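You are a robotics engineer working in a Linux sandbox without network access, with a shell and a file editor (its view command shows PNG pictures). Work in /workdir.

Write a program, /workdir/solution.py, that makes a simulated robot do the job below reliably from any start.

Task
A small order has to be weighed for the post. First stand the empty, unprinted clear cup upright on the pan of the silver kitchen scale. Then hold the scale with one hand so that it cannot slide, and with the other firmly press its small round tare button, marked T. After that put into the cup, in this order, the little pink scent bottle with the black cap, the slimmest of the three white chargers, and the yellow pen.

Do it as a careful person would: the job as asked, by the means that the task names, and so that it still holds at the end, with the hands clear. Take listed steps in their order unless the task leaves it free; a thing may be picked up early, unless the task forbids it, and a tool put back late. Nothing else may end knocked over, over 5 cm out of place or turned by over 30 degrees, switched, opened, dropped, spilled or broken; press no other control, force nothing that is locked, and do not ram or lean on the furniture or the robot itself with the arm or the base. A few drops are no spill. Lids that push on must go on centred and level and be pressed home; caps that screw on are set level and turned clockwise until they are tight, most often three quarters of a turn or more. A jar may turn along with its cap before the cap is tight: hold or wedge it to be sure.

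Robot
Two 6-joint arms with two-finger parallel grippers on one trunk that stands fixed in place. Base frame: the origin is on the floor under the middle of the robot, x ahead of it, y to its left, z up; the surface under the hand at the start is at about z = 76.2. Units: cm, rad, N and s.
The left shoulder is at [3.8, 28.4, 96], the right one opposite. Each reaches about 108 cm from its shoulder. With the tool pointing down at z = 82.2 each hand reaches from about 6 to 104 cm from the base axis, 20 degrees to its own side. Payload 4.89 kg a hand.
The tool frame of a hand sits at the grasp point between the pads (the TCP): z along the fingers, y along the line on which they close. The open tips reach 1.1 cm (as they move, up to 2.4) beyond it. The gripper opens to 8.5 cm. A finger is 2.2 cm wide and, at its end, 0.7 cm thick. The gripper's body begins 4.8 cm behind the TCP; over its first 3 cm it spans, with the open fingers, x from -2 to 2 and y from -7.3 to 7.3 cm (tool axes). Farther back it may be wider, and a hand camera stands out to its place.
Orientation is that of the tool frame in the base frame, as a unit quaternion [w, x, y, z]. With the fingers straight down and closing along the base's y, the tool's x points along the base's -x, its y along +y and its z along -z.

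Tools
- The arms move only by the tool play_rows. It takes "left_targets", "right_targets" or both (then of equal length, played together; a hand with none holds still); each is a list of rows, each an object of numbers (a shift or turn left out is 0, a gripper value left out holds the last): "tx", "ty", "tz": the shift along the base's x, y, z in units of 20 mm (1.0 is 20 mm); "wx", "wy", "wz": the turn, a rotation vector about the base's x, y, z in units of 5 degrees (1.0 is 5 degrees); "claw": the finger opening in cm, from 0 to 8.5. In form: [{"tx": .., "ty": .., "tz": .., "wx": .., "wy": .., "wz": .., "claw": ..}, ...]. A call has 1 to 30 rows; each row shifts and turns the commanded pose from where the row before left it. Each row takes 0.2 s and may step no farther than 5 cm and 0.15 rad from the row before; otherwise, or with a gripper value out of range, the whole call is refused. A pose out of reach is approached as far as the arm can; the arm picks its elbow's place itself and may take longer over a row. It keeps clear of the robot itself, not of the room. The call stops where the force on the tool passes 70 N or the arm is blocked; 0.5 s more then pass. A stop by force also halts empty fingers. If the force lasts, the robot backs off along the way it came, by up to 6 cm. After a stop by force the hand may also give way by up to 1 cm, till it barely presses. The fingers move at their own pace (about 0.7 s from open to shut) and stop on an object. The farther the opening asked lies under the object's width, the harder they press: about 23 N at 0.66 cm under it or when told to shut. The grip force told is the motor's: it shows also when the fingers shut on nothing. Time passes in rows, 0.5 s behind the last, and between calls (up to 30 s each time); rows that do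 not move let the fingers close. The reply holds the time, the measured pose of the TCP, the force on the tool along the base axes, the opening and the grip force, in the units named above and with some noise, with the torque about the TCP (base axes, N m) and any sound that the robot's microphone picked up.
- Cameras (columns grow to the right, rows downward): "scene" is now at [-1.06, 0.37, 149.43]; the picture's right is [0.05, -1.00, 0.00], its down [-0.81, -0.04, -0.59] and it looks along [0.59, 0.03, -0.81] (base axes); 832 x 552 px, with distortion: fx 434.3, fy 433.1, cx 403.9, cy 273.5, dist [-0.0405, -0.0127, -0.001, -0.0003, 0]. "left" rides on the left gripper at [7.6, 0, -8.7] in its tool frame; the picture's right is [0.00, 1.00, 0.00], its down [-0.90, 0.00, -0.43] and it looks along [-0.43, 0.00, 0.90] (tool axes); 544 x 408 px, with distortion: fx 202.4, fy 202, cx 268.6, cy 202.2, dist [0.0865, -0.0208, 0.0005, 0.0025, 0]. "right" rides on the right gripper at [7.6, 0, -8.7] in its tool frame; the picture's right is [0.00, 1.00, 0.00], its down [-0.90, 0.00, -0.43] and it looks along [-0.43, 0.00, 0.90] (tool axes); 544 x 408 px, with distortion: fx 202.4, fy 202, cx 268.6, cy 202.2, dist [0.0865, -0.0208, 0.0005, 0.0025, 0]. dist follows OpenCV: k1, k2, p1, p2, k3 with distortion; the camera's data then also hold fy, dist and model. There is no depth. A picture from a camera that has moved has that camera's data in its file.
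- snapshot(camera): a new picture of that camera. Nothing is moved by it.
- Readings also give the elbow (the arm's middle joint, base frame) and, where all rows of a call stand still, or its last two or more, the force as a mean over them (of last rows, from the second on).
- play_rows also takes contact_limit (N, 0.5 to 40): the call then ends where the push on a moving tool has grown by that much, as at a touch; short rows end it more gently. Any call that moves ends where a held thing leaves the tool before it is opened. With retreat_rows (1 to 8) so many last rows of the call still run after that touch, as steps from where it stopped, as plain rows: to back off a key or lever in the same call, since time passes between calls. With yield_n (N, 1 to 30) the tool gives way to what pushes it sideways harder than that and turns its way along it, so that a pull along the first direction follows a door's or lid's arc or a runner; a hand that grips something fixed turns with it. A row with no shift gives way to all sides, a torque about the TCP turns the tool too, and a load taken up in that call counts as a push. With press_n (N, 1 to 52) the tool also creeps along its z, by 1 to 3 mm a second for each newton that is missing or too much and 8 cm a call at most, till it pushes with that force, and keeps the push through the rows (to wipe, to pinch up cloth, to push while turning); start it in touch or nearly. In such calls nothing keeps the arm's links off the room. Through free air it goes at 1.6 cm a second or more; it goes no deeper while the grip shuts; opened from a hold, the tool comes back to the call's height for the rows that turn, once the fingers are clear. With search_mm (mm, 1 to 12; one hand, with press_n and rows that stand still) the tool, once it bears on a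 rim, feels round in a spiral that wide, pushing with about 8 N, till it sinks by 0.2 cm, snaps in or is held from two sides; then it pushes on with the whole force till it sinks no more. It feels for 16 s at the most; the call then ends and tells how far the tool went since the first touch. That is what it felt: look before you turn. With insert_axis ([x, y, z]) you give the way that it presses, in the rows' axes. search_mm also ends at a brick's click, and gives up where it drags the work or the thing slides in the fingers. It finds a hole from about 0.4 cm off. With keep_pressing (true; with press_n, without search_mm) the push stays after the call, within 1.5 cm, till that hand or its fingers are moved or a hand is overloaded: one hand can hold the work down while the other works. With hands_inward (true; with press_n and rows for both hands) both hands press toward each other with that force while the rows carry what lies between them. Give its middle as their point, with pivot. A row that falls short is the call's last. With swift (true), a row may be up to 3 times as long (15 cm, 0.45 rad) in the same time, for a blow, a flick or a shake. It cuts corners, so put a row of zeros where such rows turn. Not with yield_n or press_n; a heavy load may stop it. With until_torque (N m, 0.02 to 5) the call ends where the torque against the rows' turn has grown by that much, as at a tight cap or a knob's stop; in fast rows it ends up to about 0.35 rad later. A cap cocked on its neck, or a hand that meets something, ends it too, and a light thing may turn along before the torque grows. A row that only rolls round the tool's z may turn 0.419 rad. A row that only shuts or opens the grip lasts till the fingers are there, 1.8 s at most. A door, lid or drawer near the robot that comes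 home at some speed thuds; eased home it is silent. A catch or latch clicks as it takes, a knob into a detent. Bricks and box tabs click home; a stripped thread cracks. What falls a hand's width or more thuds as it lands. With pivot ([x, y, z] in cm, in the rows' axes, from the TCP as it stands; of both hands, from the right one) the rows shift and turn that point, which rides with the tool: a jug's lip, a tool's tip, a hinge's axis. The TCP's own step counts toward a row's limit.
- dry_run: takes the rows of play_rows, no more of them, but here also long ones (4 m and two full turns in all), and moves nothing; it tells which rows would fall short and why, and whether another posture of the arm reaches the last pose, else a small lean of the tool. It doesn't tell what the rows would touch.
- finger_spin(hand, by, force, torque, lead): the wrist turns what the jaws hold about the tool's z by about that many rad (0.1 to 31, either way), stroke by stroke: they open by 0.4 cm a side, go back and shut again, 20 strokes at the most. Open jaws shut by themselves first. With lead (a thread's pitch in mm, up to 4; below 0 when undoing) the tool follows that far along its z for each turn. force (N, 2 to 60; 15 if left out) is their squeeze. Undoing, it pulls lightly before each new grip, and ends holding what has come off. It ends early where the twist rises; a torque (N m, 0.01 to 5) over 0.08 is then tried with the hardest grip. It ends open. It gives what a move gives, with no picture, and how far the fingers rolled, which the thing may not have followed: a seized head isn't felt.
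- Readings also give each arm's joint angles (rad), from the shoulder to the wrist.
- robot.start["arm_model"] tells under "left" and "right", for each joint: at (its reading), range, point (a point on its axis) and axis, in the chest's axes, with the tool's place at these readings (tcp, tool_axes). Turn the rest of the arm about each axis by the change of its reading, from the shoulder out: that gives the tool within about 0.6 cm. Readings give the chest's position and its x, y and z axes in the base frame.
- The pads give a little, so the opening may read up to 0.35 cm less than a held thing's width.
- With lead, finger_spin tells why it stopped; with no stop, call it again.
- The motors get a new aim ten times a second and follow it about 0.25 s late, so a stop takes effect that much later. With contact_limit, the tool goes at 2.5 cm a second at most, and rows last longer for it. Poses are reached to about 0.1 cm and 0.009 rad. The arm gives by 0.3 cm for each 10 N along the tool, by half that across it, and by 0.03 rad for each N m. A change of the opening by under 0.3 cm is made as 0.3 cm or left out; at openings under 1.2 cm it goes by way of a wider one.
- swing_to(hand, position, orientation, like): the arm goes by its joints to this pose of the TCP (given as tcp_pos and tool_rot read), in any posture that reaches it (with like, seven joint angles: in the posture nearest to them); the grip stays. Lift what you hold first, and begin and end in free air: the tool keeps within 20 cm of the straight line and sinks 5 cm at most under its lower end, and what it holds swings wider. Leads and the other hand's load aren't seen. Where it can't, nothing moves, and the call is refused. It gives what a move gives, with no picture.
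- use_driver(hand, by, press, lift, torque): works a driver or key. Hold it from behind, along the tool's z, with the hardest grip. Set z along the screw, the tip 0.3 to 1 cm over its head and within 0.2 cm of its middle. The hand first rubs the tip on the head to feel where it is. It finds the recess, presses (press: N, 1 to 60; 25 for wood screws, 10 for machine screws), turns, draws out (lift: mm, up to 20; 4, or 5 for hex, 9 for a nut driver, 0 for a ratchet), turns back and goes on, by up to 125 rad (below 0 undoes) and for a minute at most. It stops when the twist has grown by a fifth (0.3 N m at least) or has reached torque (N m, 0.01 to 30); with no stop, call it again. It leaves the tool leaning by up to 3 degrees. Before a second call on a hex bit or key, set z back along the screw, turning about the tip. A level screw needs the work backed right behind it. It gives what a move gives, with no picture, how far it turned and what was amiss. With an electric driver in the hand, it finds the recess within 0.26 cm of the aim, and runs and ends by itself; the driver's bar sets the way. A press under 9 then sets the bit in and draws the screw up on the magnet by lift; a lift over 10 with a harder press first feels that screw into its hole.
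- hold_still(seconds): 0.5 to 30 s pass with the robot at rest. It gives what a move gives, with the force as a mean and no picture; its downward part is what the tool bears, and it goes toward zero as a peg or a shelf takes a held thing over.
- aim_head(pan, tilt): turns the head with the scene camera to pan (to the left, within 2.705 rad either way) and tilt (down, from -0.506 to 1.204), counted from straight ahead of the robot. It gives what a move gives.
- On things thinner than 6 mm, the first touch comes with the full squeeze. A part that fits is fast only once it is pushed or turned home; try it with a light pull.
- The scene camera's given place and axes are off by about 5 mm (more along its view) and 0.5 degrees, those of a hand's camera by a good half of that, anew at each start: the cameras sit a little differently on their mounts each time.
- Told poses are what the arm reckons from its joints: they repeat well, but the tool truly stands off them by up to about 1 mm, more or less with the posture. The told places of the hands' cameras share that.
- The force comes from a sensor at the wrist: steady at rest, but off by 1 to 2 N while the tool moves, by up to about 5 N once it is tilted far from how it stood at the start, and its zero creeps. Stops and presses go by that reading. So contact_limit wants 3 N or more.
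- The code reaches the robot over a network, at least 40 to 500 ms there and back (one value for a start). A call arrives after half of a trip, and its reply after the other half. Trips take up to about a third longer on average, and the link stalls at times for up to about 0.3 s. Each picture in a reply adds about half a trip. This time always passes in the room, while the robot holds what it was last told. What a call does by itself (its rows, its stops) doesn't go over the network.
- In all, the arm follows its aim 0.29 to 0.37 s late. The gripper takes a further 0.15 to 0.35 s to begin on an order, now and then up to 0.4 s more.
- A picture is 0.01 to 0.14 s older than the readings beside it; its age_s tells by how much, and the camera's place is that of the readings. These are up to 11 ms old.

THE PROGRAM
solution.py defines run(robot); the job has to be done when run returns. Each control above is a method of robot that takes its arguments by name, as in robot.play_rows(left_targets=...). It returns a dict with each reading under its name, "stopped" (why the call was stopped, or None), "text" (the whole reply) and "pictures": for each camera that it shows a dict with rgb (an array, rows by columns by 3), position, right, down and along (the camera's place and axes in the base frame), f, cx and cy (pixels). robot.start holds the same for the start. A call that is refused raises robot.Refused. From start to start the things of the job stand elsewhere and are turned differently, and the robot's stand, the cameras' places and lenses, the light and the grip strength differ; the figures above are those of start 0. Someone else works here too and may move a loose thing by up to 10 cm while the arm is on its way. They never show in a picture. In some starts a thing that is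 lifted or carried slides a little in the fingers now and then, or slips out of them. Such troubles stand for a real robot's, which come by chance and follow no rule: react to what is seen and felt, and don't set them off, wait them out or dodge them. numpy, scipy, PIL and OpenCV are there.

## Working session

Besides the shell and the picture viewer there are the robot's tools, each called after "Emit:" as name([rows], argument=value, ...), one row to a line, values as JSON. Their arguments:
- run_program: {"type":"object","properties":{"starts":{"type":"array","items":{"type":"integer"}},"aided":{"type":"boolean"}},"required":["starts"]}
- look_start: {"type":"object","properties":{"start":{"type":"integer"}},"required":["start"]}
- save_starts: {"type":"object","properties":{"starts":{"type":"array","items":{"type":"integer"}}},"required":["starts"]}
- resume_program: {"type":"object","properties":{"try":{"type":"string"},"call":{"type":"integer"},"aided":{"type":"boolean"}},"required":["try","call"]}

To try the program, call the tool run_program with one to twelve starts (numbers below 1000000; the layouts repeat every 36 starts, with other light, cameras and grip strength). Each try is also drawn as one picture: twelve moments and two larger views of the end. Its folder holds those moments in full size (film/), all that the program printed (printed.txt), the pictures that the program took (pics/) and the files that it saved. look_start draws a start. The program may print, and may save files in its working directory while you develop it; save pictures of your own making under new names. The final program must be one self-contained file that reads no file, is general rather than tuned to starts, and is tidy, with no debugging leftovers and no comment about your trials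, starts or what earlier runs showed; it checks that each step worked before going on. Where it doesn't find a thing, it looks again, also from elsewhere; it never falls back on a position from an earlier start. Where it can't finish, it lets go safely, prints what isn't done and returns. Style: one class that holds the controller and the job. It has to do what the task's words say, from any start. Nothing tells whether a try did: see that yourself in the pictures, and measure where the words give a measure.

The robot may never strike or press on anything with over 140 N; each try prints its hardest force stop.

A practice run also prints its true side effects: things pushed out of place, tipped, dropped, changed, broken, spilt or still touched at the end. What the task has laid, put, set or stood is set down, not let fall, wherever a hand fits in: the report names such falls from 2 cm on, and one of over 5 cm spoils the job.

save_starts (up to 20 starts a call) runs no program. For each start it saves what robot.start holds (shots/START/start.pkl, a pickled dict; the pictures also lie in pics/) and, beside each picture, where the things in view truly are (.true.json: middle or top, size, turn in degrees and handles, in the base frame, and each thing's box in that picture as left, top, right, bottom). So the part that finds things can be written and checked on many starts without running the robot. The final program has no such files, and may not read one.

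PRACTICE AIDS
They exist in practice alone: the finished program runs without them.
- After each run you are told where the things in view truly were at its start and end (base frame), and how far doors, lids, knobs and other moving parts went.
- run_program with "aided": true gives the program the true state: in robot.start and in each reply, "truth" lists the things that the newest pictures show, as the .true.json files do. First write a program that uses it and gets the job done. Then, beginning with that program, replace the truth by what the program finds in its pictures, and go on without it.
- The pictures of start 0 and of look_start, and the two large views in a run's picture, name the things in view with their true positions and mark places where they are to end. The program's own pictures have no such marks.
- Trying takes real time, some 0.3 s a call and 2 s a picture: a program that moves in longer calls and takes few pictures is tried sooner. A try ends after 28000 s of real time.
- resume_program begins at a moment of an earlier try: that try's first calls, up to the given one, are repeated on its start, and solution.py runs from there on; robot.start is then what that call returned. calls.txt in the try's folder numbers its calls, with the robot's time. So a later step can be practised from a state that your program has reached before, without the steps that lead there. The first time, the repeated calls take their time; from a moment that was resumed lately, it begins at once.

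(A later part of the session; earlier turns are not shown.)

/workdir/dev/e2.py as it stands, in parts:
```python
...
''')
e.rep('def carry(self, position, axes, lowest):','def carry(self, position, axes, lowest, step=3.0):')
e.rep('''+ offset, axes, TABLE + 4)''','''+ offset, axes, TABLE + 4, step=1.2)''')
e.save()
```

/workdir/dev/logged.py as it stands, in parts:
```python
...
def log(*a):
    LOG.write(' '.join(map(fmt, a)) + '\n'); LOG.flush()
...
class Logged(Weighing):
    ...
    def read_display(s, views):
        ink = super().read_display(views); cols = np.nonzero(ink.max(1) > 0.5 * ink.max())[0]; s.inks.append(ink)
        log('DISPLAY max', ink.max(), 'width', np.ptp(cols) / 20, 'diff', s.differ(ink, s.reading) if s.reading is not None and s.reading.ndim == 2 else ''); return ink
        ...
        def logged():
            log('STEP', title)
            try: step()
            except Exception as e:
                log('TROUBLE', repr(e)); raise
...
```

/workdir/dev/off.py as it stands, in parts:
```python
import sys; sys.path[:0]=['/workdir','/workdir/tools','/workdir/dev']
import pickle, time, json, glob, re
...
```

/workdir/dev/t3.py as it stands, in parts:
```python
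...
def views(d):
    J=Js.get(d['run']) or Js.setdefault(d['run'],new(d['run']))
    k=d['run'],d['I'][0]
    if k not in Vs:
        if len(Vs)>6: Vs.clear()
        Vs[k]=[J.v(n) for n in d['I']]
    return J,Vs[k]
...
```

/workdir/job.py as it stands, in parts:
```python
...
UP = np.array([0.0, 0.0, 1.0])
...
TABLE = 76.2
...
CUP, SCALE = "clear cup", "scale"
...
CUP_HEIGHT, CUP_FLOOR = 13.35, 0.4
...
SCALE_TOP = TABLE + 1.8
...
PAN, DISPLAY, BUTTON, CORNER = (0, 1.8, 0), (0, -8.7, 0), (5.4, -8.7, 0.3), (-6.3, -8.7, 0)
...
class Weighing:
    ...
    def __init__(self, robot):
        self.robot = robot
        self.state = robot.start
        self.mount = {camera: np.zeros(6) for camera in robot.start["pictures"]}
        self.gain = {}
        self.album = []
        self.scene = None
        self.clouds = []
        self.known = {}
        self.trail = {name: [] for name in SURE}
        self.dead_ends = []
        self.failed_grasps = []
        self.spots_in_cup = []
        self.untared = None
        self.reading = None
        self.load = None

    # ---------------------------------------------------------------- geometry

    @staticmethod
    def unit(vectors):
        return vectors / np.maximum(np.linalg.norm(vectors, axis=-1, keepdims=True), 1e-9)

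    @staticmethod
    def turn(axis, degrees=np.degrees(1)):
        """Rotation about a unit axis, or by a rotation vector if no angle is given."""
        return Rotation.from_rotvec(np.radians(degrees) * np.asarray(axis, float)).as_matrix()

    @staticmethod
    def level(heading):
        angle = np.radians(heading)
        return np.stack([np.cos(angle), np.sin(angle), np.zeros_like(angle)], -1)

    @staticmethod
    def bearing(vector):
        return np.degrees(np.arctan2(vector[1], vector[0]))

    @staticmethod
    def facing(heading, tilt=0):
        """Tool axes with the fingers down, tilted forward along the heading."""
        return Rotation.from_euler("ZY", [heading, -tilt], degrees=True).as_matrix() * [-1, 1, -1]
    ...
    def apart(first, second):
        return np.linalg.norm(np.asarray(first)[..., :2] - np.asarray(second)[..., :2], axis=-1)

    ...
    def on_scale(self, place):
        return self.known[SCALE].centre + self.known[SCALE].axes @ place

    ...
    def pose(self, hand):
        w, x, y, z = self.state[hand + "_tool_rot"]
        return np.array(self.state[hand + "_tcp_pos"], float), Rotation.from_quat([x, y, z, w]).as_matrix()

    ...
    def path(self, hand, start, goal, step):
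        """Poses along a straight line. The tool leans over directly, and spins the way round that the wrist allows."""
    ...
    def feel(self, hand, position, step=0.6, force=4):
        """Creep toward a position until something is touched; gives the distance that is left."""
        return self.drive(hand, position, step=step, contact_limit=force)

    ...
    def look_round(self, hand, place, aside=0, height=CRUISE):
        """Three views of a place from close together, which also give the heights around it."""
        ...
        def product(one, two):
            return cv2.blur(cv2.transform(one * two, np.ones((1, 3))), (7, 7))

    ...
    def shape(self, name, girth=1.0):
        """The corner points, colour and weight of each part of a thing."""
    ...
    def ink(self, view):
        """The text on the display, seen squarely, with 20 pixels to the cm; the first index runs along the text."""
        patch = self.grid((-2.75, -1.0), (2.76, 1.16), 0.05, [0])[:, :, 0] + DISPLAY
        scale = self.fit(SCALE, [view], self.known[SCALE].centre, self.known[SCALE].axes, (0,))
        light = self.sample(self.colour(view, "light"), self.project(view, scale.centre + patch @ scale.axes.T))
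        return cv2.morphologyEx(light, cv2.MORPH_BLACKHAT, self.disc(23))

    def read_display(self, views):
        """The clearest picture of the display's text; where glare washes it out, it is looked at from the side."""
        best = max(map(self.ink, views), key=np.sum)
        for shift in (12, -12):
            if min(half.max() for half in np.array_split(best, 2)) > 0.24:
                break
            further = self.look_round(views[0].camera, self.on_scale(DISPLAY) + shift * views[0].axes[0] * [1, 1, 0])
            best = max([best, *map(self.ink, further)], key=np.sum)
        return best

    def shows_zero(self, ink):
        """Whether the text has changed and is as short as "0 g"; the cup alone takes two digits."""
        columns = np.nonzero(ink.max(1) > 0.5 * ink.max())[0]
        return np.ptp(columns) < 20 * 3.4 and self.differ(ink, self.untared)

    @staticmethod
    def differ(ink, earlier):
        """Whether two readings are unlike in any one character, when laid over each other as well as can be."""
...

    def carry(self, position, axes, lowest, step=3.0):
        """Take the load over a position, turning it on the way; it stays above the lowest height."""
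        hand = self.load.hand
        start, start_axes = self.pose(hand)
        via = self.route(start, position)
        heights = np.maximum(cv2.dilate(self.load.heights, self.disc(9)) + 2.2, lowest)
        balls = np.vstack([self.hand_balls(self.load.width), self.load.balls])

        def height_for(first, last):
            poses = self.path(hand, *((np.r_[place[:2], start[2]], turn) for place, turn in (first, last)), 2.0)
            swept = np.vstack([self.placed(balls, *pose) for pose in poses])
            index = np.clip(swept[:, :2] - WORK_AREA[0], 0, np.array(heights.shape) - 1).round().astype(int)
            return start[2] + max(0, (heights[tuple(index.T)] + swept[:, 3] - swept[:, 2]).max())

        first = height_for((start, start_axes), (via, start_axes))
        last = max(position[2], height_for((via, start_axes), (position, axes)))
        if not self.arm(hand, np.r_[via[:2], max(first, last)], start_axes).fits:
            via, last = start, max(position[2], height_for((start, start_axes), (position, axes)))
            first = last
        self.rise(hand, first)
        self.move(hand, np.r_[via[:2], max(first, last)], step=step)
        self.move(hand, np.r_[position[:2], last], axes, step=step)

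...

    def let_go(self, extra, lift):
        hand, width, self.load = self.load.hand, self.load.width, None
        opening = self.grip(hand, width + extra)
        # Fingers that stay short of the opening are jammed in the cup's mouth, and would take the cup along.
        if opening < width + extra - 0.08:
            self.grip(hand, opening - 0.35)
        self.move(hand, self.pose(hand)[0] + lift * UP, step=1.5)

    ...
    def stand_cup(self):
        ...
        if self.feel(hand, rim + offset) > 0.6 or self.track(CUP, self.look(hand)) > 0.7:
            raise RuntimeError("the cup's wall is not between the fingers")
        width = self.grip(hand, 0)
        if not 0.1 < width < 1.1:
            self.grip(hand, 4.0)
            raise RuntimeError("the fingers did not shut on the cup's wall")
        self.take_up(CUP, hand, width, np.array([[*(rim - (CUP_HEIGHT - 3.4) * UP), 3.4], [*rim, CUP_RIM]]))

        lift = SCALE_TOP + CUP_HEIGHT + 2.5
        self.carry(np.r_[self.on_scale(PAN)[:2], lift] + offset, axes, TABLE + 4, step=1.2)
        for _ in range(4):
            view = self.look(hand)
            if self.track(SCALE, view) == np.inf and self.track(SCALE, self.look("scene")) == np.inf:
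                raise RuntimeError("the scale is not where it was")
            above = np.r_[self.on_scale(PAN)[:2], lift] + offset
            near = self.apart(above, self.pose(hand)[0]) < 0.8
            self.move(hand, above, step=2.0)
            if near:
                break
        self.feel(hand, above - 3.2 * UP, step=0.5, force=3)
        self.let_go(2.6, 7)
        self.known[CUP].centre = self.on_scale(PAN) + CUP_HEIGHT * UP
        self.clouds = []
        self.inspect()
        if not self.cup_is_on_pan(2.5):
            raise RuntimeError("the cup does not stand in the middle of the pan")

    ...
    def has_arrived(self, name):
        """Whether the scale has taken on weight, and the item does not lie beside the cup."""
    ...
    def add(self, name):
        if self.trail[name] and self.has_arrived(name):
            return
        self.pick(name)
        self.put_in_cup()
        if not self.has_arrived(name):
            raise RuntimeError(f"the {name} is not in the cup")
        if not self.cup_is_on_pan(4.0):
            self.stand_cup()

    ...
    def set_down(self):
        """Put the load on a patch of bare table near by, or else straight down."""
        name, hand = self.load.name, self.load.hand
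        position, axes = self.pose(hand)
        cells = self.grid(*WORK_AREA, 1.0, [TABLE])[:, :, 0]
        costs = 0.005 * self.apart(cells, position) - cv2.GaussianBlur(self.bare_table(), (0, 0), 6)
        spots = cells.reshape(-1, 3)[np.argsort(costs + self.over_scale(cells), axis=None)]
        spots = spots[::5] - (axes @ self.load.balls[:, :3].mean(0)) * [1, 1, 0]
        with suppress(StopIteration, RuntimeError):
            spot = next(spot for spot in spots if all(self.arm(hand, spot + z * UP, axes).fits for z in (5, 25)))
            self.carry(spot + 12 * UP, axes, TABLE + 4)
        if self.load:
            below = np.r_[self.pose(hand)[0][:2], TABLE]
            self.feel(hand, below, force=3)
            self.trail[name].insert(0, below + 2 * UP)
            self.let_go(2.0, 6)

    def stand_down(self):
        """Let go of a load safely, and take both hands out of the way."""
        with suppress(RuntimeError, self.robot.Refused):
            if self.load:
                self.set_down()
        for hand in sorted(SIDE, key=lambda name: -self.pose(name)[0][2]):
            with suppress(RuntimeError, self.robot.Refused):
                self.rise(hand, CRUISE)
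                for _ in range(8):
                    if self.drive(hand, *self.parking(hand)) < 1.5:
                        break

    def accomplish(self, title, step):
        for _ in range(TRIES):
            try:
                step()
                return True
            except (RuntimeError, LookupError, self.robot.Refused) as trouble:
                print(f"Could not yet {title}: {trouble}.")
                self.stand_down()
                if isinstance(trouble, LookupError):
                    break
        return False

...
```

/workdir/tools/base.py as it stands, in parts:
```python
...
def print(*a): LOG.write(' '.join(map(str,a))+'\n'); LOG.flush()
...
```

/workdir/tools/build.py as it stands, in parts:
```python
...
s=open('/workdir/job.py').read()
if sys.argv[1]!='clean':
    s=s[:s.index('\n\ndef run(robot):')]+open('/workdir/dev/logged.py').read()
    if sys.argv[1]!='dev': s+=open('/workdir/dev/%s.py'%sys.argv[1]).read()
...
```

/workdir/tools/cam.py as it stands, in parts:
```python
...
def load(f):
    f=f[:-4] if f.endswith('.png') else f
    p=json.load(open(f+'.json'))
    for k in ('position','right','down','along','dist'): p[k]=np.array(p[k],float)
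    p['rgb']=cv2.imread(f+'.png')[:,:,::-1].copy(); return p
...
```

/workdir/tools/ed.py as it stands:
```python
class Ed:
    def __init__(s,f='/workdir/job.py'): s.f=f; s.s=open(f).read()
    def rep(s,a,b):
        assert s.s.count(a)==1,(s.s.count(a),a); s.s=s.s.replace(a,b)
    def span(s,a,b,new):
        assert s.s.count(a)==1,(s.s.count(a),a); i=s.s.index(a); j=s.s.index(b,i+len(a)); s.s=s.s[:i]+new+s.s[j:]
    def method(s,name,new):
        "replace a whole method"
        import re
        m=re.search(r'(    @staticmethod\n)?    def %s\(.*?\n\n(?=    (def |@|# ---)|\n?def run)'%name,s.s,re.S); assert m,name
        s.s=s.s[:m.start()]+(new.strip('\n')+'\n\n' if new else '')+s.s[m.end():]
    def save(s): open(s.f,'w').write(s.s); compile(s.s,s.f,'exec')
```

```bash
cd /workdir && export OMP_NUM_THREADS=1 OPENBLAS_NUM_THREADS=1 && cp job.py dev/job_ctx7.py && cat > /tmp/e.py <<'E'
import sys; sys.path.insert(0,'/workdir/tools')
from ed import Ed
e=Ed()
e.method('read_display','''
    def read_display(self, views):
        """The clearest pictures of the display's text; where glare washes it out, it is looked at from the side."""
        def contrast(ink):
            return min(half.max() for half in np.array_split(ink, 2))

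        inks = [self.ink(view) for view in views]
        for shift in (12, -12):
            if max(map(contrast, inks)) > 0.24:
                break
            beside = self.on_scale(DISPLAY) + shift * views[0].axes[0] * [1, 1, 0]
            inks += [self.ink(view) for view in self.look_round(views[0].camera, beside)]
        best = max(map(contrast, inks))
        if best < 0.06:
            raise RuntimeError("the display cannot be read")
        return [ink for ink in inks if contrast(ink) > 0.75 * best]
''')
e.method('shows_zero','''
    def shows_zero(self, reading):
        """Whether the text has changed and is as short as "0 g"; the cup alone takes two digits."""
        lengths = [np.ptp(np.nonzero(ink.max(1) > 0.5 * ink.max())[0]) for ink in reading]
        return np.median(lengths) < 20 * 3.4 and self.differ(reading, self.untared)
''')
e.method('differ','''
    @staticmethod
    def mismatch(ink, other):
        """How unlike two texts are in their most unlike character, when laid over each other as well as can be."""
        padded = np.pad(ink, 8, "edge")
        x, y = cv2.minMaxLoc(cv2.matchTemplate(padded, other, cv2.TM_CCOEFF_NORMED))[3]
        new, old = padded[y:y + ink.shape[0], x:x + ink.shape[1]] / ink.max(), other / other.max()
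        shared, of_new, of_old = (ndimage.uniform_filter1d(term.sum(1), 20) for term in (new * old, new**2, old**2))
        most = np.sqrt(abs(of_new * of_old))
        return ((most - shared) / (most + 0.2 * of_new.max())).max()

    def differ(self, reading, earlier):
        return min(self.mismatch(*pair) for pair in itertools.product(reading, earlier)) > 0.07
''')
e.rep('''            self.load = None
            self.trail[load.name].insert(0, self.pose(hand)[0] * [1, 1, 0] + (TABLE + 2) * UP)
            raise''','''            self.unload()
            raise''')
e.rep('''    def let_go(self, extra, lift):
        hand, width, self.load = self.load.hand, self.load.width, None
''','''    def unload(self):
        """Note that the load has left the fingers, and where."""
        load, self.load = self.load, None
        self.trail[load.name].insert(0, self.pose(load.hand)[0] * [1, 1, 0] + (TABLE + 2) * UP)

    def let_go(self, extra, lift):
        hand, width = self.load.hand, self.load.width
        self.unload()
''')
e.rep('''            below = np.r_[self.pose(hand)[0][:2], TABLE]
            self.feel(hand, below, force=3)
            self.trail[name].insert(0, below + 2 * UP)
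''','''            self.feel(hand, np.r_[self.pose(hand)[0][:2], TABLE], force=3)
''')
e.rep('''        name, hand = self.load.name, self.load.hand
        position, axes = self.pose(hand)
        cells''','''        hand = self.load.hand
        position, axes = self.pose(hand)
        cells''')
e.rep('''        if self.trail[name] and self.has_arrived(name):
            return
''','''        lost_near_cup = self.trail[name] and self.apart(self.trail[name][0], self.known[CUP].centre) < 20
        if lost_near_cup and self.has_arrived(name):
            return
''')
e.rep('''self.disc(9)) + 2.2, lowest)''','''self.disc(9)) + margin, lowest)''')
e.rep('''    def carry(self, position, axes, lowest, step=3.0):
        """Take the load over a position, turning it on the way; it stays above the lowest height."""
        hand = self.load.hand
''','''    def carry(self, position, axes, lowest):
        """Take the load over a position, turning it on the way; it stays above the lowest height.
        The cup, which topples easily, goes slowly and close to the table."""
        hand = self.load.hand
        step, margin = (1.2, 1.7) if self.load.name == CUP else (3.0, 2.2)
''')
e.rep('''        lift = SCALE_TOP + CUP_HEIGHT + 2.5
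        self.carry(np.r_[self.on_scale(PAN)[:2], lift] + offset, axes, TABLE + 4, step=1.2)
''','''        lift = SCALE_TOP + CUP_HEIGHT + 2
        self.carry(np.r_[self.on_scale(PAN)[:2], lift] + offset, axes, TABLE + 2.5)
''')
e.rep('above - 3.2 * UP','above - 2.7 * UP')
e.rep('''        self.load = None

    # ---------------------------------------------------------------- geometry''','''        self.load = None
        self.troubles = (RuntimeError, LookupError, ValueError, robot.Refused)

    # ---------------------------------------------------------------- geometry''')
e.rep('''        with suppress(RuntimeError, self.robot.Refused):
            if self.load:''','''        with suppress(*self.troubles):
            if self.load:''')
e.rep('''            with suppress(RuntimeError, self.robot.Refused):
                self.rise''','''            with suppress(*self.troubles):
                self.rise''')
e.rep('except (RuntimeError, LookupError, self.robot.Refused) as trouble:','except self.troubles as trouble:')
e.save()
e=Ed('/workdir/dev/logged.py')
e.span('''        ink = super().read_display(views); cols''','''    def accomplish''','''        R = super().read_display(views); s.inks.append(R)
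        log('DISPLAY', len(R), 'max', max(i.max() for i in R), 'width', np.array([np.ptp(np.nonzero(i.max(1) > 0.5 * i.max())[0]) / 20 for i in R]), 'diff', min(s.mismatch(a, b) for a in R for b in (s.reading or s.untared)) if s.untared else ''); return R
''')
e.save()
E
python /tmp/e.py && cat > dev/t37.py <<'E'
import pickle,numpy as np,cv2
D=pickle.load(open('dev/d1.pkl','rb'))+pickle.load(open('dev/d2.pkl','rb'))
disc=cv2.getStructuringElement(cv2.MORPH_ELLIPSE,(23,23))
leg=lambda i:min(h.max() for h in np.array_split(i,2))
W={0:[],1:[]}
for run,k,P in D:
    if k<2 and '1124' not in run:
        S=[cv2.morphologyEx(l,cv2.MORPH_BLACKHAT,disc) for l,_ in P]; S=[i for i in S if leg(i)>.75*max(map(leg,S))]
        W[k].append(np.median([np.ptp(np.nonzero(i.max(1)>.5*i.max())[0])/20 for i in S]))
for k in W: print(k,np.sort(W[k]))
E
python dev/t37.py; cat dev/drops.py; cat tools/build.py
```

```text
0 [3.75  3.75  3.775 3.775 3.8   3.8   3.8   3.8   3.8   3.8   3.825 3.825
 3.85  3.85  3.85  3.85  3.85  3.85  3.85  3.85  3.85  3.85  3.85  3.85
 3.85  3.9   3.9   3.9   3.9   3.9   3.95  3.95  3.975]
1 [2.675 2.75  2.775 2.775 2.775 2.8   2.8   2.8   2.8   2.8   2.8   2.8
 2.85  2.85  2.85  2.85  2.85  2.85  2.85  2.85  2.85  2.85  2.85  2.85
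 2.85  2.85  2.85  2.85  2.85  2.85  2.85  2.85  2.9  ]


class Dropper(Logged):
    """Practice: lets each item fall once at a random point of its way."""
    def __init__(s, robot):
        super().__init__(robot)
        s.rng = np.random.default_rng(int(np.asarray(robot.start['pictures']['scene']['rgb']).sum()) % 100000)
        s.todo = set(DROP); s.left = None
    def take_up(s, name, hand, width, balls):
        super().take_up(name, hand, width, balls); s.left = None
        if name in s.todo:
            s.todo.discard(name)
            goal = s.on_scale(PAN); s.left = s.rng.uniform(0.05, 1.0) * (s.apart(s.pose(hand)[0], goal) + (4 if name == CUP else 25))
    def move(s, hand, position, axes=None, claw=None, step=4.0):
        if s.load and s.left is not None and s.load.hand == hand:
            start = s.pose(hand); d = np.linalg.norm(position - start[0])
            if d > s.left:
                poses = s.path(hand, start, (position, start[1] if axes is None else axes), step)
                rows = s.rows(poses[:max(2, int(len(poses) * s.left / d) + 1)]); s.left = None
                rows[max(0, len(rows) - 2)]['claw'] = s.load.width + 1.2
                load, s.load = s.load, None
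                s.play(hand, rows); s.play(hand, [{'claw': 0.0}, {}, {}]) if s.pose(hand)[0][2] > 96 else None
                s.trail[load.name].insert(0, s.pose(hand)[0] * [1, 1, 0] + (TABLE + 2) * UP)
                log('FORCED', load.name, s.pose(hand)[0])
                raise RuntimeError(f"the {load.name} was dropped for practice")
            s.left -= d
        super().move(hand, position, axes, claw, step)

DROP = (CUP, BOTTLE, CHARGER)
def run(robot):
    Dropper(robot).work()
import sys
s=open('/workdir/job.py').read()
if sys.argv[1]!='clean':
    s=s[:s.index('\n\ndef run(robot):')]+open('/workdir/dev/logged.py').read()
    if sys.argv[1]!='dev': s+=open('/workdir/dev/%s.py'%sys.argv[1]).read()
open('/workdir/solution.py','w').write(s)
```

```bash
cd /workdir
python tools/build.py dev && python -c "import ast;ast.parse(open('solution.py').read())"
```

```text
(no output)
```

Emit:
run_program(starts=[1132,1134,1135,1136,1137,1138,1139,1140,1141,1205], aided=true)

```text
start 1132: the program ran to its end; ended at 472 s after 211 calls; force stops 0; side effects: none; picture: runs/025_start1132/film.png
truly, at the start (base frame, cm): plain clear cup middle [47.1, -27.0, 82.9], turned 104.0 degrees; kitchen scale pan top [38.8, 11.7, 78.0], turned 7.0 degrees; kitchen scale middle [39.0, 9.9, 77.1], turned 7.0 degrees; kitchen scale tare button middle [45.5, 2.0, 78.1], slid to -0.0 (shut 0.0, open 0.2); pink scent bottle middle [88.4, 37.2, 79.2], turned -90.0 degrees; slim white charger middle [64.7, 29.1, 79.6], turned 180.0 degrees; yellow pen middle [97.5, 29.9, 84.4], turned -91.0 degrees; spray button middle [85.7, 32.0, 98.0], slid to -0.0 (shut 0.0, open 0.6); narrow coiled cable middle [58.7, 22.5, 78.4], turned 90.0 degrees; black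 mouse middle [62.2, 35.1, 78.0], turned -87.0 degrees; small white charger middle [64.3, 20.4, 80.5], turned 80.0 degrees; long coiled cable middle [63.5, 20.0, 80.0], turned -90.0 degrees; big white charger middle [71.5, 25.8, 81.2], turned -149.0 degrees; flat white case middle [59.4, 22.8, 77.3], turned -90.0 degrees; big mostly teal gum bag middle [70.1, 44.1, 82.5], turned -90.0 degrees; lime plastic token middle [53.2, 22.4, 76.4], turned -90.0 degrees
truly, at the end (base frame, cm): plain clear cup middle [38.5, 11.7, 84.7], turned 103.0 degrees; kitchen scale pan top [38.8, 11.7, 78.0], turned 7.0 degrees; kitchen scale middle [39.0, 9.9, 77.1], turned 7.0 degrees; kitchen scale tare button middle [45.5, 2.0, 78.1], slid to -0.0 (shut 0.0, open 0.2); pink scent bottle middle [40.3, 10.7, 81.4], turned -50.0 degrees; slim white charger middle [38.2, 12.2, 79.4], turned 46.0 degrees; yellow pen middle [41.1, 12.2, 85.7], turned -128.0 degrees; big mostly teal gum bag middle [70.1, 44.1, 82.5], turned -90.0 degrees; calculator middle [62.0, -58.0, 77.2], turned -98.0 degrees; flat empty bag middle [61.1, -44.0, 76.4]; gum packet middle [71.2, 62.5, 82.3], turned -62.0 degrees; gum packet middle [68.3, 59.0, 78.3], turned 150.0 degrees; gum packet middle [67.9, 64.2, 79.5], turned -74.0 degrees; gum packet middle [74.2, 61.0, 82.5], turned -72.0 degrees; gum packet middle [66.1, 65.5, 78.3], turned -159.0 degrees; black mouse middle [62.2, 35.1, 78.0], turned -87.0 degrees
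truly, parts that move: kitchen scale tare button slides from 0 (shut) to 2 (open) mm: -0 at the start, -0 to -0 on the way, -0 at the end; spray button slides from 0 (shut) to 6 (open) mm: -0 at the start, -0 to -0 on the way, -0 at the end
The order is weighed.

start 1134: the program ran to its end; ended at 595 s after 276 calls; force stops 0; side effects: none; picture: runs/025_start1134/film.png
truly, at the start (base frame, cm): 
truly, at the end (base frame, cm): plain clear cup middle [36.5, 9.2, 84.7], turned 166.0 degrees; kitchen scale pan top [37.8, 9.7, 78.0], turned -19.0 degrees; kitchen scale middle [37.2, 8.0, 77.1], turned -19.0 degrees; kitchen scale tare button middle [39.5, -1.9, 78.1], slid to -0.0 (shut 0.0, open 0.2); pink scent bottle middle [37.5, 7.1, 81.5], turned -55.0 degrees; slim white charger middle [35.4, 9.8, 80.4], turned 69.0 degrees; yellow pen middle [38.4, 9.0, 85.3], turned -120.0 degrees; big mostly teal gum bag middle [70.1, 44.1, 82.5], turned -90.0 degrees; calculator middle [62.0, -58.0, 77.2], turned -98.0 degrees; flat empty bag middle [61.1, -44.0, 76.4]; gum packet middle [71.2, 62.5, 82.3], turned -62.0 degrees; gum packet middle [68.3, 59.0, 78.3], turned 150.0 degrees; gum packet middle [67.9, 64.2, 79.5], turned -74.0 degrees; gum packet middle [74.2, 61.0, 82.5], turned -72.0 degrees; gum packet middle [66.1, 65.5, 78.3], turned -159.0 degrees; black mouse middle [62.2, 35.1, 78.0], turned -87.0 degrees
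truly, parts that move: kitchen scale tare button slides from 0 (shut) to 2 (open) mm: -0 at the start, -0 to -0 on the way, -0 at the end; spray button slides from 0 (shut) to 6 (open) mm: -0 at the start, -0 to -0 on the way, -0 at the end
The order is weighed.

start 1135: the program ran to its end; ended at 502 s after 221 calls; force stops 0; side effects: none; picture: runs/025_start1135/film.png
truly, at the start (base frame, cm): 
truly, at the end (base frame, cm): plain clear cup middle [37.1, 14.8, 84.7], turned -152.0 degrees; kitchen scale middle [35.0, 16.0, 77.1], turned -134.0 degrees; kitchen scale tare button middle [25.0, 17.9, 78.1], slid to -0.0 (shut 0.0, open 0.2); pink scent bottle middle [35.3, 13.7, 81.6], turned -57.0 degrees; slim white charger middle [37.6, 15.2, 79.7], turned 115.0 degrees; yellow pen middle [39.6, 16.3, 85.7], turned -125.0 degrees; big mostly teal gum bag middle [70.1, 49.1, 82.5], turned -90.0 degrees; calculator middle [62.0, -53.0, 77.2], turned -98.0 degrees; black mouse middle [62.2, 40.1, 78.0], turned -87.0 degrees; flat empty bag middle [61.1, -39.0, 76.4]; gum packet middle [71.2, 67.5, 82.3], turned -62.0 degrees; gum packet middle [68.3, 64.0, 78.3], turned 150.0 degrees; gum packet middle [67.9, 69.2, 79.5], turned -74.0 degrees; gum packet middle [74.2, 66.0, 82.5], turned -72.0 degrees; gum packet middle [72.4, 59.9, 78.3], turned -130.0 degrees; gum packet middle [73.1, 66.9, 81.2], turned 140.0 degrees
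truly, parts that move: kitchen scale tare button slides from 0 (shut) to 2 (open) mm: -0 at the start, -0 to 2 on the way, -0 at the end; spray button slides from 0 (shut) to 6 (open) mm: -0 at the start, -0 to -0 on the way, -0 at the end
The order is weighed.

start 1136: the program ran to its end; ended at 586 s after 235 calls; force stops 0; side effects: none; picture: runs/025_start1136/film.png
truly, at the start (base frame, cm): plain clear cup middle [42.3, -30.4, 82.9], turned 27.0 degrees; kitchen scale pan top [29.9, -2.1, 78.0], turned -4.0 degrees; kitchen scale middle [29.8, -3.9, 77.1], turned -4.0 degrees; kitchen scale tare button middle [34.7, -12.8, 78.1], slid to -0.0 (shut 0.0, open 0.2); pink scent bottle middle [83.4, 37.2, 79.2], turned -90.0 degrees; slim white charger middle [59.7, 29.1, 79.6], turned 180.0 degrees; yellow pen middle [92.5, 29.9, 84.4], turned -91.0 degrees; spray button middle [80.7, 32.0, 98.0], slid to -0.0 (shut 0.0, open 0.6); big white charger middle [66.5, 25.9, 81.2], turned -149.0 degrees; big mostly teal gum bag middle [65.0, 44.2, 82.5], turned -90.0 degrees; charger cable plug middle [70.1, 28.0, 81.2], turned -149.0 degrees; small white charger middle [59.3, 20.4, 80.5], turned 80.0 degrees; long coiled cable middle [58.5, 20.0, 80.0], turned -90.0 degrees; black mouse middle [57.2, 35.1, 78.0], turned -87.0 degrees; narrow coiled cable middle [53.7, 22.5, 78.4], turned 90.0 degrees; short coiled cable middle [67.7, 27.2, 79.2], turned -50.0 degrees
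truly, at the end (base frame, cm): plain clear cup middle [30.2, -2.2, 84.7], turned 23.0 degrees; kitchen scale pan top [29.9, -2.1, 78.0], turned -4.0 degrees; kitchen scale middle [29.8, -3.9, 77.1], turned -4.0 degrees; kitchen scale tare button middle [34.7, -12.8, 78.1], slid to -0.0 (shut 0.0, open 0.2); pink scent bottle middle [31.1, -4.1, 81.4], turned -73.0 degrees; slim white charger middle [30.2, -1.8, 79.4], turned 22.0 degrees; yellow pen middle [32.6, -3.1, 85.7], turned -157.0 degrees; big mostly teal gum bag middle [65.0, 44.2, 82.5], turned -90.0 degrees; gum packet middle [66.1, 62.5, 82.3], turned -62.0 degrees; calculator middle [57.0, -58.0, 77.2], turned -98.0 degrees; flat empty bag middle [56.1, -44.0, 76.4]; gum packet middle [69.2, 61.0, 82.5], turned -72.0 degrees; gum packet middle [63.3, 59.0, 78.3], turned 150.0 degrees; gum packet middle [62.8, 64.2, 79.5], turned -74.0 degrees; gum packet middle [68.0, 61.9, 81.2], turned 140.0 degrees; gum packet middle [65.7, 64.2, 80.3], turned 118.0 degrees
truly, parts that move: kitchen scale tare button slides from 0 (shut) to 2 (open) mm: -0 at the start, -0 to -0 on the way, -0 at the end; spray button slides from 0 (shut) to 6 (open) mm: -0 at the start, -0 to -0 on the way, -0 at the end
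Could not yet put the slim white charger into the cup: the slim white charger slipped out of the fingers.
The order is weighed.

start 1137: the program ran to its end; ended at 671 s after 306 calls; force stops 0; side effects: none; picture: runs/025_start1137/film.png
truly, at the start (base frame, cm): plain clear cup middle [27.8, -25.6, 82.9], turned 92.0 degrees; kitchen scale pan top [30.3, 0.3, 78.0], turned 107.0 degrees; kitchen scale middle [32.0, 0.8, 77.1], turned 107.0 degrees; kitchen scale tare button middle [38.7, 8.5, 78.1], slid to -0.0 (shut 0.0, open 0.2); pink scent bottle middle [83.4, 37.2, 79.2], turned -90.0 degrees; slim white charger middle [59.7, 29.1, 79.6], turned 180.0 degrees; yellow pen middle [92.5, 29.9, 84.4], turned -91.0 degrees; spray button middle [80.7, 32.0, 98.0], slid to -0.0 (shut 0.0, open 0.6); narrow coiled cable middle [53.7, 22.5, 78.4], turned 90.0 degrees; small white charger middle [59.3, 20.4, 80.5], turned 80.0 degrees; long coiled cable middle [58.5, 20.0, 80.0], turned -90.0 degrees; black mouse middle [57.2, 35.1, 78.0], turned -87.0 degrees; flat white case middle [54.4, 22.8, 77.3], turned -90.0 degrees; big white charger middle [66.5, 25.8, 81.2], turned -149.0 degrees; lime plastic token middle [48.2, 22.4, 76.4], turned -90.0 degrees; big mostly teal gum bag middle [65.1, 44.1, 82.5], turned -90.0 degrees
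truly, at the end (base frame, cm): plain clear cup middle [30.3, 0.4, 84.7], turned 94.0 degrees; kitchen scale middle [32.0, 0.8, 77.1], turned 107.0 degrees; kitchen scale tare button middle [38.7, 8.5, 78.1], slid to -0.0 (shut 0.0, open 0.2); pink scent bottle middle [32.3, 0.8, 81.4], turned -22.0 degrees; slim white charger middle [29.5, -0.1, 81.4], turned -139.0 degrees; yellow pen middle [29.3, 0.7, 85.2], turned 180.0 degrees; big mostly teal gum bag middle [65.1, 44.1, 82.5], turned -90.0 degrees; gum packet middle [66.2, 62.5, 82.3], turned -62.0 degrees; calculator middle [57.0, -58.0, 77.2], turned -98.0 degrees; flat empty bag middle [56.1, -44.0, 76.4]; gum packet middle [69.2, 61.0, 82.5], turned -72.0 degrees; gum packet middle [63.3, 59.0, 78.3], turned 150.0 degrees; gum packet middle [62.9, 64.2, 79.5], turned -74.0 degrees; gum packet middle [68.1, 61.9, 81.2], turned 140.0 degrees; gum packet middle [65.7, 64.2, 80.3], turned 118.0 degrees; gum packet middle [61.1, 65.5, 78.3], turned -159.0 degrees
truly, parts that move: kitchen scale tare button slides from 0 (shut) to 2 (open) mm: -0 at the start, -0 to -0 on the way, -0 at the end; spray button slides from 0 (shut) to 6 (open) mm: -0 at the start, -0 to -0 on the way, -0 at the end
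The order is weighed.

start 1138: the program ran to its end; ended at 539 s after 263 calls; force stops 0; side effects: none; picture: runs/025_start1138/film.png
truly, at the start (base frame, cm): plain clear cup middle [30.8, -34.9, 82.9], turned -125.0 degrees; kitchen scale pan top [30.9, -2.2, 78.0], turned 23.0 degrees; kitchen scale middle [31.6, -3.8, 77.1], turned 23.0 degrees; kitchen scale tare button middle [40.0, -9.5, 78.1], slid to -0.0 (shut 0.0, open 0.2); pink scent bottle middle [83.4, 32.2, 79.2], turned -90.0 degrees; slim white charger middle [59.7, 24.1, 79.6], turned 180.0 degrees; yellow pen middle [92.5, 24.9, 84.4], turned -91.0 degrees; spray button middle [80.7, 27.0, 98.0], slid to -0.0 (shut 0.0, open 0.6); small white charger middle [59.3, 15.4, 80.5], turned 80.0 degrees; long coiled cable middle [58.5, 15.0, 80.0], turned -90.0 degrees; gum packet middle [52.6, -22.9, 76.9], turned -93.0 degrees; narrow coiled cable middle [53.7, 17.5, 78.4], turned 90.0 degrees; gum packet middle [52.6, -17.0, 76.9], turned -81.0 degrees; gum packet middle [55.5, -22.9, 76.9], turned -92.0 degrees; gum packet middle [55.5, -17.0, 76.9], turned -83.0 degrees; big white charger middle [66.5, 20.8, 81.2], turned -149.0 degrees
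truly, at the end (base frame, cm): plain clear cup middle [30.4, -1.3, 84.7], turned -123.0 degrees; kitchen scale middle [31.6, -3.8, 77.1], turned 23.0 degrees; kitchen scale tare button middle [40.0, -9.5, 78.1], slid to -0.0 (shut 0.0, open 0.2); pink scent bottle middle [30.4, -2.0, 81.4], turned -65.0 degrees; slim white charger middle [32.1, -0.2, 81.4], turned 34.0 degrees; yellow pen middle [30.7, -3.4, 85.4], turned -160.0 degrees; gum packet middle [66.2, 57.5, 82.3], turned -62.0 degrees; gum packet middle [62.9, 59.2, 79.5], turned -74.0 degrees; gum packet middle [69.2, 56.0, 82.5], turned -72.0 degrees; flat empty bag middle [56.1, -49.0, 76.4]; gum packet middle [65.7, 59.2, 80.3], turned 118.0 degrees; gum packet middle [63.3, 54.0, 78.3], turned 150.0 degrees; gum packet middle [68.1, 56.9, 81.2], turned 140.0 degrees; gum packet middle [61.1, 60.5, 78.3], turned -159.0 degrees; big mostly teal gum bag middle [65.0, 39.1, 82.5], turned -90.0 degrees; gum packet middle [58.9, 64.1, 78.3], turned 177.0 degrees
truly, parts that move: kitchen scale tare button slides from 0 (shut) to 2 (open) mm: -0 at the start, -0 to -0 on the way, -0 at the end; spray button slides from 0 (shut) to 6 (open) mm: -0 at the start, -0 to -0 on the way, -0 at the end
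The order is weighed.

start 1139: the program ran to its end; ended at 606 s after 263 calls; force stops 0; side effects: none; picture: runs/025_start1139/film.png
truly, at the start (base frame, cm): plain clear cup middle [31.2, -42.9, 82.9], turned 178.0 degrees; kitchen scale pan top [32.2, 10.1, 78.0], turned -33.0 degrees; kitchen scale middle [31.2, 8.6, 77.1], turned -33.0 degrees; kitchen scale tare button middle [31.2, -1.6, 78.1], slid to -0.0 (shut 0.0, open 0.2); pink scent bottle middle [83.4, 32.2, 79.2], turned -90.0 degrees; slim white charger middle [59.7, 24.1, 79.6], turned 180.0 degrees; yellow pen middle [92.5, 24.9, 84.4], turned -91.0 degrees; gum packet middle [52.6, -22.9, 76.9], turned -93.0 degrees; gum packet middle [55.5, -22.9, 76.9], turned -92.0 degrees; gum packet middle [52.6, -17.0, 76.9], turned -81.0 degrees; gum packet middle [58.4, -22.9, 76.9], turned -97.0 degrees; gum packet middle [55.5, -17.0, 76.9], turned -83.0 degrees; white gum tray middle [57.0, -17.0, 77.7], turned -90.0 degrees; spray button middle [80.7, 27.0, 98.0], slid to -0.0 (shut 0.0, open 0.6); gum packet middle [58.4, -17.0, 76.9], turned -92.0 degrees; gum packet middle [61.3, -22.9, 76.9], turned -94.0 degrees
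truly, at the end (base frame, cm): plain clear cup middle [32.1, 10.1, 84.7], turned -173.0 degrees; kitchen scale pan top [32.2, 10.1, 78.0], turned -33.0 degrees; kitchen scale middle [31.2, 8.6, 77.1], turned -33.0 degrees; kitchen scale tare button middle [31.2, -1.6, 78.1], slid to -0.0 (shut 0.0, open 0.2); pink scent bottle middle [34.0, 9.2, 81.4], turned -48.0 degrees; slim white charger middle [31.6, 10.1, 79.4], turned -110.0 degrees; yellow pen middle [35.2, 10.7, 87.8], turned -144.0 degrees; gum packet middle [66.2, 57.5, 82.3], turned -62.0 degrees; gum packet middle [62.9, 59.2, 79.5], turned -74.0 degrees; flat empty bag middle [56.1, -49.0, 76.4]; gum packet middle [69.2, 56.0, 82.5], turned -72.0 degrees; gum packet middle [65.7, 59.2, 80.3], turned 118.0 degrees; gum packet middle [63.3, 54.0, 78.3], turned 150.0 degrees; gum packet middle [68.1, 56.9, 81.2], turned 140.0 degrees; gum packet middle [61.1, 60.5, 78.3], turned -159.0 degrees; big mostly teal gum bag middle [65.0, 39.1, 82.5], turned -90.0 degrees
truly, parts that move: kitchen scale tare button slides from 0 (shut) to 2 (open) mm: -0 at the start, -0 to -0 on the way, -0 at the end; spray button slides from 0 (shut) to 6 (open) mm: -0 at the start, -0 to -0 on the way, -0 at the end
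Could not yet stand the cup on the scale: the clear cup slipped out of the fingers.
The order is weighed.

start 1140: the program ran to its end; ended at 469 s after 211 calls; force stops 0; side effects: none; picture: runs/025_start1140/film.png
truly, at the start (base frame, cm): 
truly, at the end (base frame, cm): plain clear cup middle [33.6, 2.3, 84.7], turned 46.0 degrees; kitchen scale pan top [33.9, 2.1, 78.0], turned 84.0 degrees; kitchen scale middle [35.7, 1.9, 77.1], turned 84.0 degrees; kitchen scale tare button middle [44.8, 6.5, 78.1], slid to -0.0 (shut 0.0, open 0.2); pink scent bottle middle [33.6, 0.3, 81.6], turned -56.0 degrees; slim white charger middle [33.6, 2.9, 79.4], turned 20.0 degrees; yellow pen middle [33.0, 1.6, 85.5], turned -99.0 degrees; big mostly teal gum bag middle [70.0, 49.2, 82.5], turned -90.0 degrees; calculator middle [62.0, -53.0, 77.2], turned -98.0 degrees; black mouse middle [62.2, 40.1, 78.0], turned -87.0 degrees; flat empty bag middle [61.1, -39.0, 76.4]; gum packet middle [71.1, 67.5, 82.3], turned -62.0 degrees; gum packet middle [68.3, 64.0, 78.3], turned 150.0 degrees; gum packet middle [67.8, 69.2, 79.5], turned -74.0 degrees; gum packet middle [74.2, 66.0, 82.5], turned -72.0 degrees; gum packet middle [72.4, 60.0, 78.3], turned -130.0 degrees
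truly, parts that move: kitchen scale tare button slides from 0 (shut) to 2 (open) mm: -0 at the start, -0 to -0 on the way, -0 at the end; spray button slides from 0 (shut) to 6 (open) mm: -0 at the start, -0 to -0 on the way, -0 at the end
The order is weighed.

start 1141: the program ran to its end; ended at 497 s after 211 calls; force stops 0; side effects: none; picture: runs/025_start1141/film.png
truly, at the start (base frame, cm): plain clear cup middle [41.1, -32.6, 82.9], turned -36.0 degrees; kitchen scale pan top [32.9, 6.3, 78.0], turned -77.0 degrees; kitchen scale middle [31.1, 5.9, 77.1], turned -77.0 degrees; kitchen scale tare button middle [24.0, -1.5, 78.1], slid to -0.0 (shut 0.0, open 0.2); pink scent bottle middle [83.4, 37.2, 79.2], turned -90.0 degrees; slim white charger middle [59.7, 29.1, 79.6], turned 180.0 degrees; yellow pen middle [92.5, 29.9, 84.4], turned -91.0 degrees; spray button middle [80.7, 32.0, 98.0], slid to -0.0 (shut 0.0, open 0.6); big mostly teal gum bag middle [65.1, 44.1, 82.5], turned -90.0 degrees; charger cable plug middle [70.1, 28.0, 81.2], turned -149.0 degrees; big white charger middle [66.5, 25.8, 81.2], turned -149.0 degrees; mixed gum bag middle [75.3, 45.0, 80.8], turned -90.0 degrees; short coiled cable middle [67.7, 27.2, 79.2], turned -50.0 degrees; black mouse middle [57.2, 35.1, 78.0], turned -87.0 degrees; black scent cap middle [83.4, 37.2, 83.4], turned -90.0 degrees; tall clear spray bottle middle [80.7, 32.0, 86.7], turned -90.0 degrees
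truly, at the end (base frame, cm): plain clear cup middle [32.5, 6.6, 84.7], turned -31.0 degrees; kitchen scale middle [31.1, 5.9, 77.1], turned -77.0 degrees; kitchen scale tare button middle [24.0, -1.5, 78.1], slid to -0.0 (shut 0.0, open 0.2); pink scent bottle middle [32.7, 6.6, 81.4], turned -36.0 degrees; slim white charger middle [30.9, 5.2, 81.5], turned -131.0 degrees; yellow pen middle [35.3, 6.8, 85.8], turned -141.0 degrees; big mostly teal gum bag middle [65.1, 44.1, 82.5], turned -90.0 degrees; gum packet middle [66.2, 62.5, 82.3], turned -62.0 degrees; calculator middle [57.0, -58.0, 77.2], turned -98.0 degrees; flat empty bag middle [56.1, -44.0, 76.4]; gum packet middle [69.2, 61.0, 82.5], turned -72.0 degrees; gum packet middle [63.3, 59.0, 78.3], turned 150.0 degrees; gum packet middle [62.9, 64.2, 79.5], turned -74.0 degrees; gum packet middle [68.1, 61.9, 81.2], turned 140.0 degrees; gum packet middle [65.7, 64.2, 80.3], turned 118.0 degrees; gum packet middle [61.1, 65.5, 78.3], turned -159.0 degrees
truly, parts that move: kitchen scale tare button slides from 0 (shut) to 2 (open) mm: -0 at the start, -0 to -0 on the way, -0 at the end; spray button slides from 0 (shut) to 6 (open) mm: -0 at the start, -0 to -0 on the way, -0 at the end
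The order is weighed.

start 1205: the program ran to its end; ended at 598 s after 243 calls; force stops 0; side effects: scent vial/cap was dropped, not set down; picture: runs/025_start1205/film.png
truly, at the start (base frame, cm): plain clear cup middle [96.5, -48.7, 82.9], turned 147.0 degrees; kitchen scale pan top [72.1, -19.3, 78.0], turned 141.0 degrees; kitchen scale middle [73.3, -17.9, 77.1], turned 141.0 degrees; kitchen scale tare button middle [74.4, -7.8, 78.1], slid to -0.0 (shut 0.0, open 0.2); pink scent bottle middle [82.1, 42.9, 79.2], turned -45.0 degrees; slim white charger middle [71.1, 20.4, 79.6], turned -135.0 degrees; yellow pen middle [93.8, 44.2, 84.4], turned -46.0 degrees
truly, at the end (base frame, cm): plain clear cup middle [70.7, -19.9, 84.7], turned 159.0 degrees; kitchen scale pan top [72.1, -19.3, 78.0], turned 141.0 degrees; kitchen scale middle [73.3, -17.9, 77.1], turned 141.0 degrees; kitchen scale tare button middle [74.4, -7.8, 78.1], slid to -0.0 (shut 0.0, open 0.2); pink scent bottle middle [72.8, -20.0, 81.4], turned 117.0 degrees; slim white charger middle [70.1, -19.9, 79.4], turned 102.0 degrees; yellow pen middle [73.6, -18.4, 85.9], turned -54.0 degrees; part filled bag middle [52.8, 56.7, 82.4]; gum packet middle [52.0, 48.6, 82.3], turned -17.0 degrees; gum packet middle [55.2, 49.7, 82.5], turned -27.0 degrees; gum packet middle [53.5, 50.2, 82.0], turned -145.0 degrees; gum packet middle [48.8, 52.3, 80.7], turned -75.0 degrees; gum packet middle [51.7, 56.1, 80.9], turned 115.0 degrees; gum packet middle [50.5, 49.5, 80.3], turned 163.0 degrees; gum packet middle [58.5, 50.9, 81.9], turned -165.0 degrees; gum packet middle [45.3, 56.2, 80.5], turned -127.0 degrees
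truly, parts that move: kitchen scale tare button slides from 0 (shut) to 2 (open) mm: -0 at the start, -0 to -0 on the way, -0 at the end; spray button slides from 0 (shut) to 6 (open) mm: -0 at the start, -0 to -0 on the way, -0 at the end
Could not yet put the pink scent bottle into the cup: the pink scent bottle slipped out of the fingers.
The order is weighed.
```

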